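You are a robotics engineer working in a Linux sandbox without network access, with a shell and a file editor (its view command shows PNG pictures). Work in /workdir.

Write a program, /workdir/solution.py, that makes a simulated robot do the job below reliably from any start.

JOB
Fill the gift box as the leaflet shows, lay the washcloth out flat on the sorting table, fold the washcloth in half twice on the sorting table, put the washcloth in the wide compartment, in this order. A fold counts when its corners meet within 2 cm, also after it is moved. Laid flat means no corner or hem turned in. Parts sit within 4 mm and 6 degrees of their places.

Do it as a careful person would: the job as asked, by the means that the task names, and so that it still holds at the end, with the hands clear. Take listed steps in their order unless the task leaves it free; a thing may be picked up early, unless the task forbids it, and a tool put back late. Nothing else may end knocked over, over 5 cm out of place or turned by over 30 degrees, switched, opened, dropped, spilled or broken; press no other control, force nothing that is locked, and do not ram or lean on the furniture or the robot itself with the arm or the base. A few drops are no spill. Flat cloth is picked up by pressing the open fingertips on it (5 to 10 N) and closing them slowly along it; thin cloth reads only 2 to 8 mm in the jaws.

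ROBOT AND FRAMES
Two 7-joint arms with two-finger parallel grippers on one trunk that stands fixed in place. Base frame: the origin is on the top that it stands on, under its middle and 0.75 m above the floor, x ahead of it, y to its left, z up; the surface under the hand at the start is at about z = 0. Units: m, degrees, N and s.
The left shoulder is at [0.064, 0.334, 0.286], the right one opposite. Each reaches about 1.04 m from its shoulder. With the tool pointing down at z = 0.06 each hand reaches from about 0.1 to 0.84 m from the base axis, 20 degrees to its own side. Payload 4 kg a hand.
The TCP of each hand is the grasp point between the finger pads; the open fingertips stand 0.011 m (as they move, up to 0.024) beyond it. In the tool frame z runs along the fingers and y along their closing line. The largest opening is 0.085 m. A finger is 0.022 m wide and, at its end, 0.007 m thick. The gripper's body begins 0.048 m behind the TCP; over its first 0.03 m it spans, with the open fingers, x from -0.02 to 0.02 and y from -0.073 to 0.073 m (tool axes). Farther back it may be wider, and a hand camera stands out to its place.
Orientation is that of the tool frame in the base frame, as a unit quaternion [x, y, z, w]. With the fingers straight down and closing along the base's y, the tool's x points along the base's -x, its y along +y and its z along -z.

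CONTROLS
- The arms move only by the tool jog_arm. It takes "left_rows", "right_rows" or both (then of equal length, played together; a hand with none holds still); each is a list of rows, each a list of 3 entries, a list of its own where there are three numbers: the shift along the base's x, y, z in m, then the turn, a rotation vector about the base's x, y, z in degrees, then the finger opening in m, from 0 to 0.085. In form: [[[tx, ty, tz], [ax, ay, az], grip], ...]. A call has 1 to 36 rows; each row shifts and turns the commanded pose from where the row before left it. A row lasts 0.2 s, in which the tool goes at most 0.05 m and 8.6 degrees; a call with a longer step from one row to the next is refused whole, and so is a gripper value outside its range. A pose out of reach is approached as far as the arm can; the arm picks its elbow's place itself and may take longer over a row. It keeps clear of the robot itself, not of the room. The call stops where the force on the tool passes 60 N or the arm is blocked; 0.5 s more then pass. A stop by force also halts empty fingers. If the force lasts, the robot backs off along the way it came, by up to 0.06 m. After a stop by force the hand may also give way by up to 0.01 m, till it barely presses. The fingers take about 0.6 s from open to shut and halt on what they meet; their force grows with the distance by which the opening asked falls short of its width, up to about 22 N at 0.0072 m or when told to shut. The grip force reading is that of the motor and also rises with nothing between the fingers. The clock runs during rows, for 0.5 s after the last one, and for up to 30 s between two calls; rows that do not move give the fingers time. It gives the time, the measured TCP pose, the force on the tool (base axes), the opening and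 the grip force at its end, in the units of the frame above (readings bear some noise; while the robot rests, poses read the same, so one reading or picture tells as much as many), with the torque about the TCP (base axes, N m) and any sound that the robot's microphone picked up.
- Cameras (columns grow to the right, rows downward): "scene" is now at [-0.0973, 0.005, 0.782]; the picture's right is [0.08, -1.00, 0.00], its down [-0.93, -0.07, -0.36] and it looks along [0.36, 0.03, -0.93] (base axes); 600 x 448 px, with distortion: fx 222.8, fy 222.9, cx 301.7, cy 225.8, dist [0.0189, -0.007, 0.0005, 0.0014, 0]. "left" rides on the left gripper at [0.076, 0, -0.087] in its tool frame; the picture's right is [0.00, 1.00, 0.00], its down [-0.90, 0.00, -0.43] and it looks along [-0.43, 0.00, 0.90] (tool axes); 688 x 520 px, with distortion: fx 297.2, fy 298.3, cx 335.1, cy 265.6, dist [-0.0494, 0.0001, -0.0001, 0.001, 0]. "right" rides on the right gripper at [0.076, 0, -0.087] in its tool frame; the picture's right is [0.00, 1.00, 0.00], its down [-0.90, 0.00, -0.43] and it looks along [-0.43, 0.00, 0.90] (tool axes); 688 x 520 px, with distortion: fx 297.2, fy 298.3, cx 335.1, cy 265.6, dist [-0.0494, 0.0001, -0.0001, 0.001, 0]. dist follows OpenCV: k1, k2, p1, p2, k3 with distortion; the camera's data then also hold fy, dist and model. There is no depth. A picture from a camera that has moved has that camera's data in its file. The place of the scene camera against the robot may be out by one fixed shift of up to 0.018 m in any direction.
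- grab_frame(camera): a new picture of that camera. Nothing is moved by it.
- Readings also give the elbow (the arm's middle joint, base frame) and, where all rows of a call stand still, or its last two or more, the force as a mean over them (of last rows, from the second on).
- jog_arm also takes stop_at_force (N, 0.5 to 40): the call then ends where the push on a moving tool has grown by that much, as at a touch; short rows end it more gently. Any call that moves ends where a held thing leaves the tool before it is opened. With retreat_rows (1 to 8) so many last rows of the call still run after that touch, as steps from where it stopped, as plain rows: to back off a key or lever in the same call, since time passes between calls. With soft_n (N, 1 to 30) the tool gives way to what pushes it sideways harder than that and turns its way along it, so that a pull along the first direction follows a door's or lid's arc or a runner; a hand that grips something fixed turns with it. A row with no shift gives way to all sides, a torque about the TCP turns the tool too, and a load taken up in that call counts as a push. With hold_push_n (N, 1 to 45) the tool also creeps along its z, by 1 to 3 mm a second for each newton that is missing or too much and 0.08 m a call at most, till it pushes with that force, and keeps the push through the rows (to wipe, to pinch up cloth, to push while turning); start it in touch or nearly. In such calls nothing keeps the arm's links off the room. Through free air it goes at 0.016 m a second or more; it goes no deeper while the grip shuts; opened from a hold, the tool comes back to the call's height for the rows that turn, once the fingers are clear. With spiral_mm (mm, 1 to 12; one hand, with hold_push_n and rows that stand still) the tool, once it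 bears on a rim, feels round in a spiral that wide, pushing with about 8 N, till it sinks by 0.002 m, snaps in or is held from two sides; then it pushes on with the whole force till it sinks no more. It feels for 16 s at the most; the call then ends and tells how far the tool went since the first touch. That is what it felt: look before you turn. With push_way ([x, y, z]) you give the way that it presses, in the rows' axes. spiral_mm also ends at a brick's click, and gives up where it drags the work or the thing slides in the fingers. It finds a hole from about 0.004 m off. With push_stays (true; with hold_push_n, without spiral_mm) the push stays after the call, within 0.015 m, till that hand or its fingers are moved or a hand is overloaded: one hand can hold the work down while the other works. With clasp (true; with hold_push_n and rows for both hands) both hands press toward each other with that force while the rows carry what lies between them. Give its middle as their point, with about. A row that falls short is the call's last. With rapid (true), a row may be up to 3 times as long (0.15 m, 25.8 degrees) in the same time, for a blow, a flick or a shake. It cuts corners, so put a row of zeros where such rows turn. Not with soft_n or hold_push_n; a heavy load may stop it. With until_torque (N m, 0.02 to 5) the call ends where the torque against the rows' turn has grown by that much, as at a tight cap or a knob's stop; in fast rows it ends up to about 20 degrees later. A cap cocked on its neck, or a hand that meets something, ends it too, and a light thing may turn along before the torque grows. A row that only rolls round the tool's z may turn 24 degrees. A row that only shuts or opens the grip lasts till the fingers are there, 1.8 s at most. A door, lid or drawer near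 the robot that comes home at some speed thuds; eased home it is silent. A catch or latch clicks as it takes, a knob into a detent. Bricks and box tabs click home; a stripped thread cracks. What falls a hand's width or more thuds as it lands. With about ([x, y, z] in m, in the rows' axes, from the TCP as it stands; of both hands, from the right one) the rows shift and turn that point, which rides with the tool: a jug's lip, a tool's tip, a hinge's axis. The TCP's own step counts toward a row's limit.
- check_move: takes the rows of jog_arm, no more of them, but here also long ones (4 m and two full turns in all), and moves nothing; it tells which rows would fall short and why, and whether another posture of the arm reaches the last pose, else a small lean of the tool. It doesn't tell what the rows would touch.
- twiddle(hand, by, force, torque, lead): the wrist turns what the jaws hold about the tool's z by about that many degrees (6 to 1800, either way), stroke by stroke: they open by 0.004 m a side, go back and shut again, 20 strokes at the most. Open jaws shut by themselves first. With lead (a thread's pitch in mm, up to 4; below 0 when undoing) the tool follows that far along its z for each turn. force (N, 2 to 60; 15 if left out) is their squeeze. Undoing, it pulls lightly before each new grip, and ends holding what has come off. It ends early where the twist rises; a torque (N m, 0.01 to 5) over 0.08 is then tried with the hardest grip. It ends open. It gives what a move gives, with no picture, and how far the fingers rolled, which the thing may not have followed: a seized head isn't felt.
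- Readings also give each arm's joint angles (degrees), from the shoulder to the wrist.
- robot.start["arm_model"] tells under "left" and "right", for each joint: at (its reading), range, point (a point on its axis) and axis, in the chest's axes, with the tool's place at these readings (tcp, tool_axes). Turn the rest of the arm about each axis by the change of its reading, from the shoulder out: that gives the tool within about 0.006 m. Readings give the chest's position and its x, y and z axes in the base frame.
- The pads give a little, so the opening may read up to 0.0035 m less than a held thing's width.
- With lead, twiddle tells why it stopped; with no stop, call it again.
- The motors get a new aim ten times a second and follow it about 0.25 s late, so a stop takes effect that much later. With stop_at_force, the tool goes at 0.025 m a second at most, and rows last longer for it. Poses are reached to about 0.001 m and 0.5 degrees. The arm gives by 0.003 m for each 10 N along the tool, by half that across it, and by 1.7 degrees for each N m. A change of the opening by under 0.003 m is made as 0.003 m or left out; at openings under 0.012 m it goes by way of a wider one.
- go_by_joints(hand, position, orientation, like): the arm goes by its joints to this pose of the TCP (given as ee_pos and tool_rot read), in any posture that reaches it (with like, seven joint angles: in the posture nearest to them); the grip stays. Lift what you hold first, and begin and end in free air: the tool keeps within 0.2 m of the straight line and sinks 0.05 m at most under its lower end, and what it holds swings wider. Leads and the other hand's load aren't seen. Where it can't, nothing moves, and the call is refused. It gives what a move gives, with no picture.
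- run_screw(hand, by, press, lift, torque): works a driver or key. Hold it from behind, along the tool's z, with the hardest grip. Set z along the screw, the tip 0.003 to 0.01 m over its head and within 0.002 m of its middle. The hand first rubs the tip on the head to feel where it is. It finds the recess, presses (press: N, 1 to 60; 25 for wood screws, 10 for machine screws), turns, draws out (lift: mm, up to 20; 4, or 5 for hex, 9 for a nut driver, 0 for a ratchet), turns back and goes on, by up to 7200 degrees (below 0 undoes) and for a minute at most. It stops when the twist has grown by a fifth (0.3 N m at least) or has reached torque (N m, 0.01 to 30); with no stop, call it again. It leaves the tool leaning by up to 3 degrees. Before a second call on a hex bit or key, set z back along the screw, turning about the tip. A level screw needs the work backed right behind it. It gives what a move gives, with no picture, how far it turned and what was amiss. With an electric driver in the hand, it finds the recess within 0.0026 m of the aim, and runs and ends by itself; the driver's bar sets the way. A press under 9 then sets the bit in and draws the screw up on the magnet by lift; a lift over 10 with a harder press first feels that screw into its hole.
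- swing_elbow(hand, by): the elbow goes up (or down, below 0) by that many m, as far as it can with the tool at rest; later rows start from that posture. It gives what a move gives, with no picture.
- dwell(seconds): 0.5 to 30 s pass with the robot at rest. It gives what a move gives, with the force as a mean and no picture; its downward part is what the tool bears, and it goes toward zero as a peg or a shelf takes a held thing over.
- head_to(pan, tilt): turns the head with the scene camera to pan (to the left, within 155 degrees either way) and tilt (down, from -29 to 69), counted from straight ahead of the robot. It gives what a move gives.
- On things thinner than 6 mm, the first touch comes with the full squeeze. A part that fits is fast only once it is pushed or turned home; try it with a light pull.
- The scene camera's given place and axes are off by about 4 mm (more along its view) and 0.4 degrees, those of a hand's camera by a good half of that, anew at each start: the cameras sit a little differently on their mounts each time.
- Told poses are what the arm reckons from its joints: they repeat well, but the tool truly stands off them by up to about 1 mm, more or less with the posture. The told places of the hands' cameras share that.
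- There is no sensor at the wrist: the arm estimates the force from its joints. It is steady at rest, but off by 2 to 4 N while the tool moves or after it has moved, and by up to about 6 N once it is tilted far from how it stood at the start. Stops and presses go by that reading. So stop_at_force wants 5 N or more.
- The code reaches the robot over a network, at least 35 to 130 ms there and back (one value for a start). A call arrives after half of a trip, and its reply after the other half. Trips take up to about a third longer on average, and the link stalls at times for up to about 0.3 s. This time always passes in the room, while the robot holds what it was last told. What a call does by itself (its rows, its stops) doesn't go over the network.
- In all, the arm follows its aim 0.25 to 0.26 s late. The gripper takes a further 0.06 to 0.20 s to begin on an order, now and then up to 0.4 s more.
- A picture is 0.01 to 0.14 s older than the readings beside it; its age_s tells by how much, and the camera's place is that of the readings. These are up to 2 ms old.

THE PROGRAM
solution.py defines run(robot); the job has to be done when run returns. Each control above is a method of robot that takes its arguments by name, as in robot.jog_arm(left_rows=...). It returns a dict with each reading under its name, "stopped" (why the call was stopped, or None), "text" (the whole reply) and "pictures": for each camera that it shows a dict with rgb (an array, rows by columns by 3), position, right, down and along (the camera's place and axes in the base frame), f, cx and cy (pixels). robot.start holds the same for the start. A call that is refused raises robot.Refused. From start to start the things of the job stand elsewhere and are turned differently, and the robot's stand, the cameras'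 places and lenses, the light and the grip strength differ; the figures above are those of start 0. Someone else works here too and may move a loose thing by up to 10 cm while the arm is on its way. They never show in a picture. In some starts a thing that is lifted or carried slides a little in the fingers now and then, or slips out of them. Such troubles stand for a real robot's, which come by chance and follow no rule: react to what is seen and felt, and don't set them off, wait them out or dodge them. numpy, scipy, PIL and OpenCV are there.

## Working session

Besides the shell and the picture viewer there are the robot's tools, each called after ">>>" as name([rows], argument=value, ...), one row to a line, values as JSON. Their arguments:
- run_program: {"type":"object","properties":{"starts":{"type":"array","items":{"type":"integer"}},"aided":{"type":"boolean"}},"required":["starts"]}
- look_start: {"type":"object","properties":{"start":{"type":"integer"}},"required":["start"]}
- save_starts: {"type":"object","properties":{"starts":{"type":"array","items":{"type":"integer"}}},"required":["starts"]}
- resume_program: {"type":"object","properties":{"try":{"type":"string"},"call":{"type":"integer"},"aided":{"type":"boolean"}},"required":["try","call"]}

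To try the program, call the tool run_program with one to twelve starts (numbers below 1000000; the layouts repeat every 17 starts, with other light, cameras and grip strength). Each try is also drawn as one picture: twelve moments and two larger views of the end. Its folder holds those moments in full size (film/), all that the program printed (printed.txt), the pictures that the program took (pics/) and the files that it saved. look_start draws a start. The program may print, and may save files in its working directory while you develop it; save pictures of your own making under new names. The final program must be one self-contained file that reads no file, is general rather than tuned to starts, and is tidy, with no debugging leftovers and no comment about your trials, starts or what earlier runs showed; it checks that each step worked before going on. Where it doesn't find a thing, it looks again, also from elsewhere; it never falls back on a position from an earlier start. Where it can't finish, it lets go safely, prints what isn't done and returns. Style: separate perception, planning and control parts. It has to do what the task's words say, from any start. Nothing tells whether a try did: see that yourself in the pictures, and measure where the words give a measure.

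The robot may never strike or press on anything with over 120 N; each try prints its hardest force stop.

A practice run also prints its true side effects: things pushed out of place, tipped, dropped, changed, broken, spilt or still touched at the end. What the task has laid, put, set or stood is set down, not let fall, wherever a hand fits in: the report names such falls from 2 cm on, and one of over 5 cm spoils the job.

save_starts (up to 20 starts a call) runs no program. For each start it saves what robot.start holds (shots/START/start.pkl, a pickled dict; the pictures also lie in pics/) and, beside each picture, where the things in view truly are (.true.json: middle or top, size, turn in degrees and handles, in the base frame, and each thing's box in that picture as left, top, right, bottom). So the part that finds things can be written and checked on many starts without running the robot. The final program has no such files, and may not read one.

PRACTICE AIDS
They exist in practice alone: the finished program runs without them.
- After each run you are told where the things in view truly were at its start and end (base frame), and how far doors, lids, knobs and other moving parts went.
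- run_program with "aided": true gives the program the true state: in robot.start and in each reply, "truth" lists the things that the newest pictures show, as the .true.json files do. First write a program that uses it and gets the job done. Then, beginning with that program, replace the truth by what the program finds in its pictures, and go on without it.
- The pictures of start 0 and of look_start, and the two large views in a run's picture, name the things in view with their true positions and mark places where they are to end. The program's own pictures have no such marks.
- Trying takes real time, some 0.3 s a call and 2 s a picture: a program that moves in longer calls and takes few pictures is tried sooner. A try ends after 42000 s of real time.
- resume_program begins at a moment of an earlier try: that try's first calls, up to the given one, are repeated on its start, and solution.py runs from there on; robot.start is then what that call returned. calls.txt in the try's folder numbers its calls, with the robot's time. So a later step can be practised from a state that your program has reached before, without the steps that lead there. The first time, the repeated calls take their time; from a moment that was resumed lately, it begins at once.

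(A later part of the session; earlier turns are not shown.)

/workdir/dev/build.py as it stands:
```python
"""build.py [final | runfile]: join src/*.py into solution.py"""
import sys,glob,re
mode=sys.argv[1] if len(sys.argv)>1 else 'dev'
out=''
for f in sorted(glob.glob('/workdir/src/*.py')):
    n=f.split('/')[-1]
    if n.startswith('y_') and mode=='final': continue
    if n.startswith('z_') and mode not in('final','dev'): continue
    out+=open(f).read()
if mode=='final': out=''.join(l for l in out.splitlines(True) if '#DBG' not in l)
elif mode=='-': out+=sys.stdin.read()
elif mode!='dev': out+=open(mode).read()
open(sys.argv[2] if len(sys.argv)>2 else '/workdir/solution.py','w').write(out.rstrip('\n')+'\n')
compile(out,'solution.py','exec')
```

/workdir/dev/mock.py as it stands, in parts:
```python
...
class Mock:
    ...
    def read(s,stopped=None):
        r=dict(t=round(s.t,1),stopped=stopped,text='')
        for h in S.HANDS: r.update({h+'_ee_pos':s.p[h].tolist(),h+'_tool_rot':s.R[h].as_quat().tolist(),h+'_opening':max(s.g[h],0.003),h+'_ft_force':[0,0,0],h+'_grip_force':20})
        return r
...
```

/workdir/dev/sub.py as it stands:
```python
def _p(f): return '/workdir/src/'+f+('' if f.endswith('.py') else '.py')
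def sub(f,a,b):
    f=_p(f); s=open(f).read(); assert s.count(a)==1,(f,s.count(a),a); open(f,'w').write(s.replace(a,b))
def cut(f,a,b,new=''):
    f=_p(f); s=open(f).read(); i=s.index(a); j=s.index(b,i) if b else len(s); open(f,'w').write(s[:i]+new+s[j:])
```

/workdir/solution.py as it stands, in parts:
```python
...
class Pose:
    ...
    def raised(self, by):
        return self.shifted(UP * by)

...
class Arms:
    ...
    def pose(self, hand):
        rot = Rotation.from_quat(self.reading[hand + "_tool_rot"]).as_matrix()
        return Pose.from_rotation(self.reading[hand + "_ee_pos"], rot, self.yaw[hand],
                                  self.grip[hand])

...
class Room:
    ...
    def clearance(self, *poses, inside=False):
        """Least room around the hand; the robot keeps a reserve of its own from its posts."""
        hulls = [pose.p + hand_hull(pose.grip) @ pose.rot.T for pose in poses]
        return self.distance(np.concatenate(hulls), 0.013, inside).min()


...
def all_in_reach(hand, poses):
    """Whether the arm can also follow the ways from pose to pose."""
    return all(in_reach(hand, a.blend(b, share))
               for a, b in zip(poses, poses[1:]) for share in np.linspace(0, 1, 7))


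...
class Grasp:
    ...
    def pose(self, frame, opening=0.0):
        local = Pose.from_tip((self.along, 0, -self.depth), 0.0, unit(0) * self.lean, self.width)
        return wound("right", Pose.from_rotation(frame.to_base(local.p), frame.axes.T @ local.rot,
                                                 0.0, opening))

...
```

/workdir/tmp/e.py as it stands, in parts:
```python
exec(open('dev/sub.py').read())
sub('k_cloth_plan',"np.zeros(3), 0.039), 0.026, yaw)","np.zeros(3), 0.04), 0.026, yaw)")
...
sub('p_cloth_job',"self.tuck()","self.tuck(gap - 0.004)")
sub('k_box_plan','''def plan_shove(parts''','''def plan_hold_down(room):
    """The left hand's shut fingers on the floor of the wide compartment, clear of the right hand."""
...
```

View /workdir/runs/164_start257/film.png

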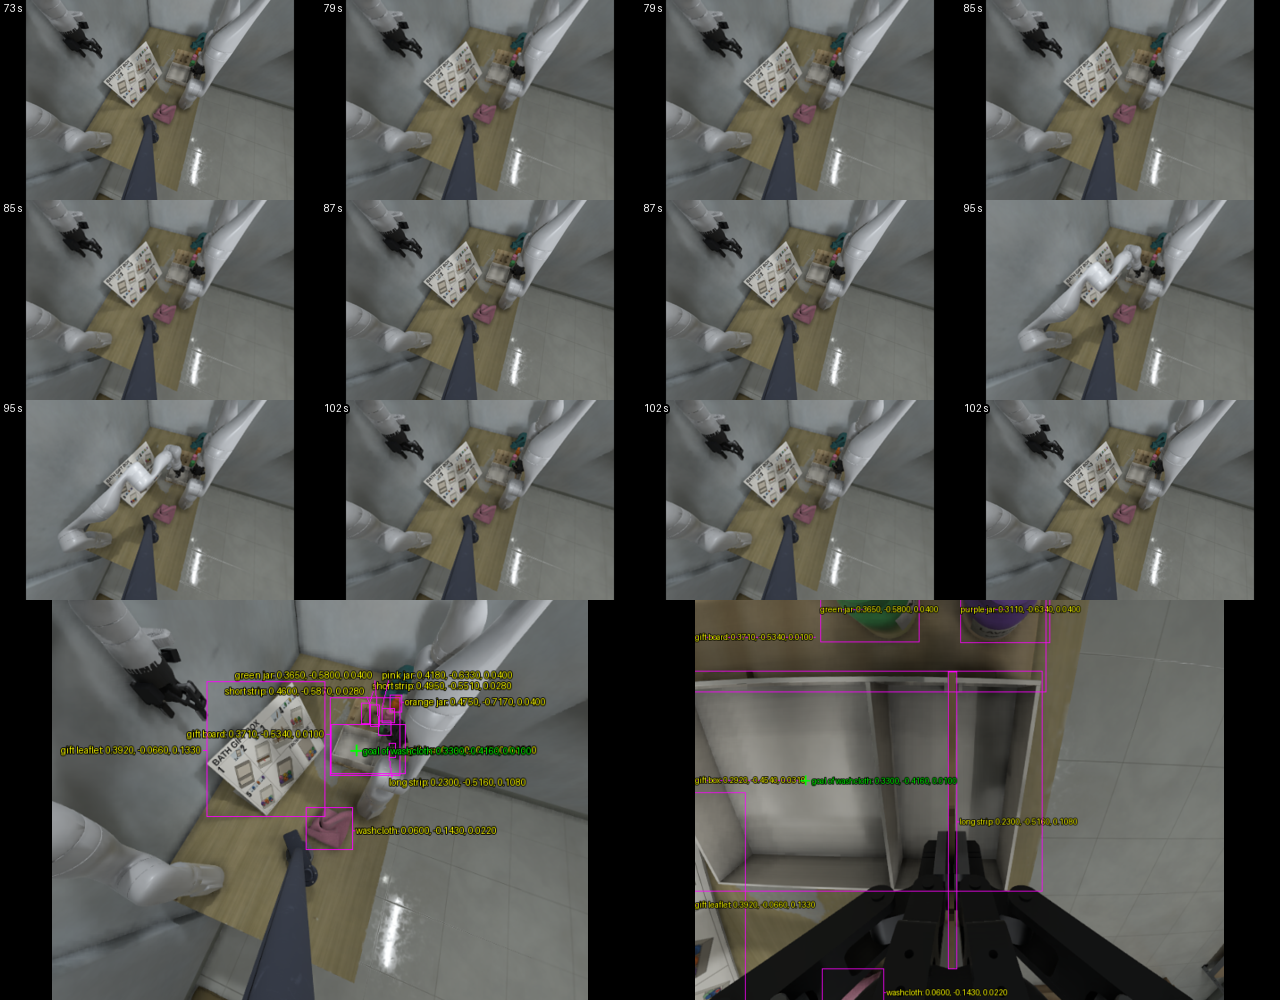

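```bash
cd /workdir && cat runs/164_start257/calls.txt | tail -12 | cut -c1-220; cat src/o_box_job.py
```

```text
46 82.1 s jog_arm
47 83.1 s jog_arm
48 85.2 s jog_arm
49 86.7 s jog_arm
50 86.8 s grab_frame
51 86.8 s grab_frame
52 91.0 s jog_arm
53 94.6 s jog_arm
54 97.7 s jog_arm
55 97.8 s grab_frame
56 102.3 s jog_arm
57 102.3 s grab_frame
# ======================================================================================
# The job: the gift box
# ======================================================================================

class BoxWork(Worker):
    """The right hand puts the parts into the box one by one."""

    # Where to look for parts and with which yaw, in the box's frame. Strips are seen at a slant.
    JAR_VANTAGES = ((0.22, -0.02, 90), (0.25, 0.08, 270), (0.05, -0.05, 90), (0.35, -0.1, 90))
    STRIP_VANTAGES = ((0.21, 0.15, 270), (0.22, -0.1, 90), (0.1, 0.05, 180), (0.3, 0.05, 0))

    def __init__(self, arms, room):
        super().__init__(arms, room)
        self.packed = set()

    def note_jars(self, view):
        """Keep track of the jars that are still to be packed."""
        jars = self.room.jars
        for colour in COLOURS.keys() - self.packed:
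            known = jars[colour].origin if colour in jars else self.room.box.at(0.22, -0.07)
            for place in sorted(spot_jars(view, colour), key=lambda place: span(place, known)):
                lid = span(place, known) < 0.3 and (outline_jar([view], colour, place)
                                                    or outline_jar([view], colour, place, lying=True))
                if lid and lid_shows(view, colour, lid):
                    jars[colour] = lid
                    break

    def look_around(self, vantage=JAR_VANTAGES[0]):
        """A picture of the parts from high above."""
        u, v, turn = vantage
        box = self.room.box
        view = self.look_at("right", box.at(u, v), 0.36, [box.yaw + turn, box.yaw + turn + 180])
        self.note_jars(view)
        return view

    def find_strip(self, part):
        """Measure a strip from beside its middle, where both ends show alike."""
        for vantage in self.STRIP_VANTAGES:
            view, box = self.look_around(vantage), self.room.box
            strip = spot_strip(view, part.length, box.at(0.16, 0.03), 0.2, box, 0.45)
            print("  rough", strip and true_part(part, strip), DBG["strip_fit"].pieces) #DBG
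            if strip is None:
                continue
            nearer = math.copysign(1, strip.to_local(view.position)[1])
            for side in (nearer, -nearer):
                view = self.look_at("right", strip.at(0, side * 0.045), 0.14, [strip.yaw - side * 90])
                close = spot_strip(view, part.length, strip.origin, 0.024, box, 0.7)
                print("  fine", close and true_part(part, close), DBG["strip_fit"].pieces) #DBG
                if close:
                    return close
        raise Failed(f"the {part.name} is not in sight")

    def find_jar(self, colour):
        """Measure a jar's lid from two sides."""
        for vantage in (None, *self.JAR_VANTAGES):
            if vantage:
                self.look_around(vantage)
            if colour not in self.room.jars:
                continue
            views, lid = [], self.room.jars[colour]
            place = lid.at(0, 0, -0.01)
            for turn in (90, 180):
                yaws = [self.room.box.yaw + turn + half for half in (0, 180)]
                views.append(self.look_from("right", plan_hover(self.room, at_height(place, 0.073), yaws)))
                lid = fit_lid(views, colour, outline_jar(views, colour, place)) or fit_lid(views, colour, lid)
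                print("  lid", lid and (true_part(Part(colour + " jar", 0, colour=colour), lid), DBG["lid_fit"].pieces)) #DBG
                place = lid.origin if lid else place
            if lid and lid.tilt < (15 if self.room.over_box(lid.origin) else 5):
                return fit_lid(views, colour, Frame(lid.origin, 0.0), (0.01, 0.01, 0.005, 0, 0, 0)) or lid
            if lid is None or lid.tilt > 35:
                lid = outline_jar(views, colour, place, lying=True) or lid
                print("  lying?", lid and true_part(Part(colour + " jar", 0, colour=colour), lid), DBG.get("share")) #DBG
            if lid:
                return lid
        raise Failed(f"the {colour} jar is not in sight")

    def stand_up(self, lid):
        """Take a jar that has fallen over by its body and set it down on the board; returns where."""
        arms = self.arms
        for grasp, poses, end in plan_rightings(self.room, lid):
            above = poses[0].opened(grasp.wide).raised(0.09)
            if arms.can_follow({"right": [above.raised(0.06), *poses]}):
                print("  righting", grasp, [(ab(p.tip), round(p.yaw), ab(p.lean)) for p in (poses[0], poses[-1])], end.tilt) #DBG
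                break
        else:
            raise Failed("it has fallen over where the hand does not get at it")
        self.travel("right", above.raised(0.06))
        arms.go("right", above.raised(-0.045))
        arms.probe({"right": above.raised(-0.09)}, force=8.0)
        arms.set_grip("right", 0.0)
        print("  gripped", arms.opening("right"), arms.pose("right").p - poses[0].p) #DBG
        if abs(arms.opening("right") - grasp.width) > 0.004:
            raise Failed("it is not in the fingers")
        arms.go("right", *poses[1:-1], step=0.025)
        arms.probe({"right": poses[-1].raised(-0.01)}, force=7.0)
        print("  down", arms.pose("right").p - poses[-1].p) #DBG
        self.let_go(grasp.wide)
        return end

    def level(self, part, lid):
        """A jar that leans sits askew in the fingers: stand it in the wide compartment first."""
        grasp, start, end = plan_grasp(self.room, part, lid, spare_place(self.room.box))
        self.hand_back(part, self.take(part, grasp, start), end)
        return end

    def get_jar_ready(self, part):
        for attempt in range(4):
            lid = self.find_jar(part.colour)
            del self.room.jars[part.colour]
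            if lid.tilt < (60 if attempt > 1 else 7):
                return lid
            self.room.jars[part.colour] = self.stand_up(lid) if lid.tilt >= 60 else self.level(part, lid)
        raise Failed("it does not stay upright")

    def take(self, part, grasp, start):
        """Grip the part; returns the grasp as it came out."""
        arms = self.arms
        pose = grasp.pose(start, grasp.wide)
        self.travel("right", pose.shifted(start.axes[2] * 0.06))
        if part.colour and not lid_shows(arms.look("right"), part.colour, start):
            raise Failed("it has been moved")
        arms.go("right", pose.shifted(start.axes[2] * 0.03))
        if arms.probe({"right": pose}, force=8.0):
            raise Failed("something is in the fingers' way")
        arms.set_grip("right", 0.0)
        print("  gripped", arms.opening("right"), arms.force("right")) #DBG
        self.check_held(part)
        return grasp.as_taken(start, arms.pose("right"))

    def holds(self, part):
        return self.arms.grip["right"] == 0 and -0.0016 < self.arms.opening("right") - part.width < 0.003

    def check_held(self, part):
        if not self.holds(part):
            raise Failed("it is not in the fingers")

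    def seat(self, part, grasp, end):
        """Lower the part till it stands; where it catches, try a little to the side."""
        arms = self.arms
        force, step = 18.0 if part.length == LONG_STRIP else 7.0, 0.02 if part.colour else 0.0018
        for again, seat in enumerate(plan_seats(grasp, part, end)):
            if again:
                above = arms.pose("right").p[2] - seat.p[2] + 0.005
                arms.go("right", arms.commanded("right").raised(0.005), seat.raised(above))
            for _ in range(1 if part.colour else 2):
                arms.creep("right", [seat], force, step)
                self.check_held(part)
                print("  seat %.4f" % (arms.pose("right").p[2] - seat.p[2]), again, arms.force("right"), bool(arms.reading["stopped"])) #DBG
                if arms.pose("right").p[2] - seat.p[2] < 0.01:
                    return
        if part.length == LONG_STRIP:
            self.draw_out()
        raise Failed("it does not go in")

    def draw_out(self):
        """A wedged strip would take the box along, so the left hand holds that down."""
        arms, hold = self.arms, plan_hold_down(self.room)
        try:
            self.travel("left", hold.raised(0.07))
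            arms.probe({"left": hold.raised(-0.005)}, force=15.0)
            arms.go("right", arms.commanded("right").raised(0.05), step=0.004)
        finally:
            self.park("left")

    def press_down(self):
        """A jar that does not bear on the floor would jump aside as the fingers open."""
        arms = self.arms
        arms.probe({"right": arms.commanded("right").raised(-0.005)}, force=7.0, step=0.003)
        arms.go("right", arms.commanded("right").raised(-0.002))
        print("  pressed", arms.force("right")) #DBG

    def let_go(self, opening):
        loose = self.arms.commanded("right").opened(opening)
        self.arms.go("right", loose, loose.raised(0.01), loose.raised(0.025), loose.raised(0.09))

    def carry(self, part, grasp, start, end):
        poses = plan_carry(grasp, part, start, end)
        self.arms.go("right", *poses[:2], step=0.025)
        self.arms.go("right", *poses[2:], step=0.035)
        self.check_held(part)

    def grip_afresh(self, part, rest):
        """Rest a strip on the rim and loosen the fingers: that undoes any slide or tilt in them."""
        arms, loose = self.arms, part.width + 0.002
        arms.go("right", rest.raised(0.024), rest.raised(0.012), step=0.02)
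        arms.probe({"right": rest}, force=7.0, step=0.003)
        arms.set_grip("right", loose)
        arms.go("right", rest.opened(loose))
        arms.set_grip("right", 0.0)
        self.check_held(part)
        arms.go("right", rest.raised(0.012))

    def set_in(self, part, grasp, end):
        arms = self.arms
        turn = round((end.yaw - part.goal(self.room.box).yaw) / 15) * 15
        self.follow_box(arms.look("right"))
        print("  above", true_in_hand(part, grasp, end, arms)) #DBG
        end = part.goal(self.room.box).moved((0, 0, 0), turn)
        if part.length == LONG_STRIP:
            self.grip_afresh(part, plan_rest(grasp, end))
        dip, level = plan_entry(grasp, part, end)
        lead_in = plan_squaring(grasp, part, end) or [dip[0].raised(0.016)]
        arms.go("right", *lead_in, dip[0].raised(0.008), step=0.02)
        caught = arms.creep("right", dip, force=7.0)
        if level and (caught or arms.creep("right", level, force=14.0)):
            arms.look("right"); print("  caught", caught, true_in_hand(part, grasp, end, arms)) #DBG
            raise Failed("it catches on the rim")
        arms.trim("right")
        self.seat(part, grasp, end)
        if part.colour:
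            self.press_down()
        print("   end off", np.round(ab((arms.pose("right").p - grasp.pose(end).p) * 1e3), 1), "%.2f" % (arms.pose("right").yaw - grasp.pose(end).yaw)) #DBG
        self.let_go(grasp.loose)

    def check_place(self, part):
        """Look at the part from where the hand has drawn back to, and from two more places."""
        above = self.arms.commanded("right")
        for side in (0, 1, -1) if part.colour else (1, -1):
            if side:
                self.arms.go("right", plan_aside(above, self.room.box, side))
            view = self.arms.look("right")
            self.follow_box(view)
            goal = part.goal(self.room.box)
            stands = (standing_lid([view], part.colour, goal) if part.colour
                      else strip_stands(view, part.length, goal))
            print("  placed", true_part(part, goal), bool(stands), DBG["stands"]) #DBG
            if stands:
                return
        raise Failed("it does not stand in its place")

    def hand_back(self, part, grasp, start):
        """Stand a part that sits askew in the fingers down, to take it anew: a jar in the wide
        compartment, a strip in its holder, where it settles between the barely open fingers."""
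        arms = self.arms
        if part.colour:
            start = replace(spare_place(self.room.box), yaw=start.yaw)
        pose, over = arms.commanded("right"), plan_carry(grasp, part, start, start)[-1]
        arms.go("right", pose.raised(over.p[2] - pose.p[2]), over, over.raised(-0.04), step=0.03)
        arms.probe({"right": grasp.pose(start)}, force=7.0)
        arms.look("right"); print("  handed back", arms.pose("right").p[2] - grasp.pose(start).p[2], true_in_hand(part, grasp, start, arms)) #DBG
        if part.length:
            arms.set_grip("right", part.width + 0.002)
        self.let_go(grasp.loose)

    def back_off(self):
        """Open the fingers a little and draw them straight out."""
        pose = self.arms.pose("right")
        pose = pose.opened(max(pose.grip, min(self.arms.opening("right") + 0.01, WIDE_OPEN)))
        with suppress(Stopped):
            self.arms.go("right", pose, pose.raised(max(0.0, 0.16 - pose.p[2])), step=0.025)

    def feel_for(self, grasp, end):
        """A strip that slips out over its place comes to stand there or to hang on the rim."""
        pose = grasp.pose(end, grasp.loose)
        self.back_off()
        self.travel("right", pose.raised(0.08))
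        if not self.arms.probe({"right": pose}, force=7.0):
            self.arms.set_grip("right", 0.0)

    def pack(self, part):
        seen = self.get_jar_ready(part) if part.colour else self.find_strip(part)
        grasp, start, end = plan_grasp(self.room, part, seen, part.goal(self.room.box))
        grasp, box = self.take(part, grasp, start), self.room.box
        try:
            self.carry(part, grasp, start, end)
            self.set_in(part, grasp, end)
        except Failed:
            if part.length and not self.holds(part) and self.room.over_box(self.arms.pose("right").tip):
                self.feel_for(grasp, end.carried(box, self.room.box))
            if self.holds(part):
                self.hand_back(part, grasp, start.carried(box, self.room.box))
            raise
        self.room.note_packed(part)
        self.check_place(part)
        self.packed.add(part.colour)

    def insist(self, part):
        print(part.name, "t", self.arms.reading["t"]) #DBG
        self.packed.discard(part.colour)
        for _ in range(6):
            try:
                return self.pack(part)
            except Failed as trouble:
                print(f"The {part.name} needs another try: {trouble}")
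                self.back_off()
                if isinstance(trouble, Stopped):
                    with suppress(Failed):
                        self.park("right")
                self.arms.look("right"); print("   truth", [(ab(t["centre"]), t["yaw"] + 45, t["tilt"]) for t in DBG["truth"].get(part.name)]) #DBG
        raise Failed(f"the {part.name} is not in the box")

    def adjust(self, part, lid, shove):
        """Take a jar where it stands, `shove` it that far along u and set it in the middle of its cell."""
        arms, box = self.arms, self.room.box
        print("adjust", part.name, shove) #DBG
        del self.room.jars[part.colour]
        try:
            grasp, _, end = plan_grasp(self.room, part, lid, part.goal(box))
            grasp = self.take(part, replace(grasp, wide=grasp.loose + 0.002), replace(lid, yaw=end.yaw))
            middle = grasp.pose(end).raised(0.002)
            arms.go("right", arms.commanded("right").raised(0.002), middle, step=0.002)
            arms.creep("right", [middle.shifted(shove * box.axes[0])], 8.0, 0.001)
            arms.go("right", middle, step=0.002)
            arms.trim("right")
            self.press_down()
            self.let_go(grasp.loose)
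        except Failed as trouble:
            print(f"The {part.name} was not set right: {trouble}")
            self.back_off()
        self.room.note_packed(part)

    def correct(self, parts, tolerance):
        """Look the filled compartment over and mend one fault; False if there is none."""
        box = self.room.box
        middle = box.at(0, NARROW_MIDDLE, BOX_RIM)
        views = [self.look_at("right", middle, 0.19, [box.yaw + turn, box.yaw + 270]) for turn in (180, 90)]
        self.follow_box(*views)
        goals = [(part, part.goal(self.room.box)) for part in parts]
        lids = {part.colour: standing_lid(views, part.colour, goal) for part, goal in goals if part.colour}
        for part, goal in reversed(goals):
            swing = strip_swing(views, goal) if part.length == SHORT_STRIP else 0
            print("  check", part.name, DBG["ridge"] if part.length == SHORT_STRIP else lids.get(part.colour) and np.round(goal.to_local(lids[part.colour].origin) * 1e3, 1), true_part(part, goal)) #DBG
            if part.colour and lids[part.colour] is None:
                self.insist(part)
            elif part.colour and span(lids[part.colour].origin, goal.origin) > tolerance:
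                self.adjust(part, lids[part.colour], 0.0)
            elif abs(swing) > 4:
                jar, shove = plan_shove(parts, part, swing)
                self.adjust(jar, lids[jar.colour], shove)
            else:
                continue
            return True
        return False

    def fill(self, parts):
        self.park("left")
        for part in parts:
            self.insist(part)
        if all(self.correct(parts, tolerance) for tolerance in np.linspace(0.0028, 0.004, 8)):
            raise Failed("the parts do not stay in their places")
```

```bash
cd /workdir && python3 dev/build.py final && python3 tmp/unused.py; cp solution.py tmp/final_F.py; wc -l solution.py; grep -n "DBG\|truth\|builtins" solution.py | head; python3 -c "import solution"
```

```text
unused def run 2722
long 1422 114 if all_in_reach("left", [pose, pose.raised(0.15)]) and room.clearance(
2733 solution.py
```

```bash
cd /workdir && sed -n 1410,1428p solution.py; cat tmp/unused.py | head -30
```

```text
    seats = [grasp.pose(end.moved((along, across, 0)))
             for along, across in (JAR_OFFSETS if part.colour else STRIP_OFFSETS)]
    if part.length == SHORT_STRIP:
        seats.append(replace(grasp, lean=grasp.lean - math.copysign(3, grasp.along)).pose(end))
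    return seats


def plan_hold_down(room):
    """The left hand's shut fingers on the floor of the wide compartment, clear of the right hand."""
    box = room.box
    for size, way in itertools.product(range(20, 51, 5), (-60, -45, -30)):
        pose = Pose.from_tip(box.at(0, 0.035, BOX_FLOOR), box.yaw + 270, unit(box.yaw + way) * size)
        if all_in_reach("left", [pose, pose.raised(0.15)]) and room.clearance(pose.raised(0.01), inside=True) > 0:
            return pose
    raise Failed("the left hand does not reach the box")


def plan_shove(parts, strip, swing):
    """The middle jar that a swung strip has come near to, and how far along u it pushes it square."""
import ast,re,collections,sys
src=open('/workdir/solution.py').read(); T=ast.parse(src)
names=collections.Counter()
for n in ast.walk(T):
    if isinstance(n,ast.Name) and isinstance(n.ctx,ast.Load): names[n.id]+=1
    if isinstance(n,ast.Attribute) and isinstance(n.ctx,ast.Load): names[n.attr]+=1
    if isinstance(n,ast.keyword) and n.arg: names['kw:'+n.arg]+=1
for n in ast.walk(T):
    if isinstance(n,(ast.FunctionDef,ast.ClassDef)) and not names[n.name] and not n.name.startswith('__'): print('unused def',n.name,n.lineno)
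    if isinstance(n,(ast.Import,ast.ImportFrom)):
        for a in n.names:
            if not names[(a.asname or a.name)]: print('unused import',a.name)
for n in T.body:
    if isinstance(n,ast.Assign):
        for t in ast.walk(n):
            if isinstance(t,ast.Name) and isinstance(t.ctx,ast.Store) and not names[t.id]: print('unused const',t.id,n.lineno)
for f in ast.walk(T):
    if isinstance(f,ast.FunctionDef):
        loads={n.id for n in ast.walk(f) if isinstance(n,ast.Name) and isinstance(n.ctx,ast.Load)}
        for n in ast.walk(f):
            if isinstance(n,ast.Name) and isinstance(n.ctx,ast.Store) and n.id not in loads and n.id!='_': print('unused local',f.name,n.id,n.lineno)
        for a in f.args.args:
            if a.arg not in loads and a.arg not in('self','cls'): print('unused arg',f.name,a.arg,f.lineno)
    if isinstance(f,ast.Attribute) and isinstance(f.ctx,ast.Store) and not names[f.attr]: print('unused attr',f.attr,f.lineno)
import builtins
defined={n.id for n in ast.walk(T) if isinstance(n,ast.Name) and isinstance(n.ctx,ast.Store)}|{n.name for n in ast.walk(T) if isinstance(n,(ast.FunctionDef,ast.ClassDef))}|{n.arg for n in ast.walk(T) if isinstance(n,ast.arg)}|set(dir(builtins))|{(a.asname or a.name) for n in ast.walk(T) if isinstance(n,(ast.Import,ast.ImportFrom)) for a in n.names}|{n.name for n in ast.walk(T) if isinstance(n,ast.ExceptHandler)}
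for n in ast.walk(T):
    if isinstance(n,ast.Name) and n.id not in defined: print('undefined',n.id,n.lineno)
for i,l in enumerate(src.split('\n'),1):
    if len(l)>110: print('long',i,len(l),l.strip()[:70])
```

```bash
cd /workdir && python3 - <<'E'
exec(open('dev/sub.py').read())
sub('k_box_plan','''        if all_in_reach("left", [pose, pose.raised(0.15)]) and room.clearance(pose.raised(0.01), inside=True) > 0:
''','''        free = room.clearance(pose.raised(0.01), inside=True) > 0
        if free and all_in_reach("left", [pose, pose.raised(0.15)]):
''')
E
python3 dev/build.py final && python3 tmp/unused.py; cp solution.py tmp/final_F.py; python3 -c "import solution"; sed -n 1417,1426p solution.py
```

```text
unused def run 2723
def plan_hold_down(room):
    """The left hand's shut fingers on the floor of the wide compartment, clear of the right hand."""
    box = room.box
    for size, way in itertools.product(range(20, 51, 5), (-60, -45, -30)):
        pose = Pose.from_tip(box.at(0, 0.035, BOX_FLOOR), box.yaw + 270, unit(box.yaw + way) * size)
        free = room.clearance(pose.raised(0.01), inside=True) > 0
        if free and all_in_reach("left", [pose, pose.raised(0.15)]):
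            return pose
    raise Failed("the left hand does not reach the box")
```

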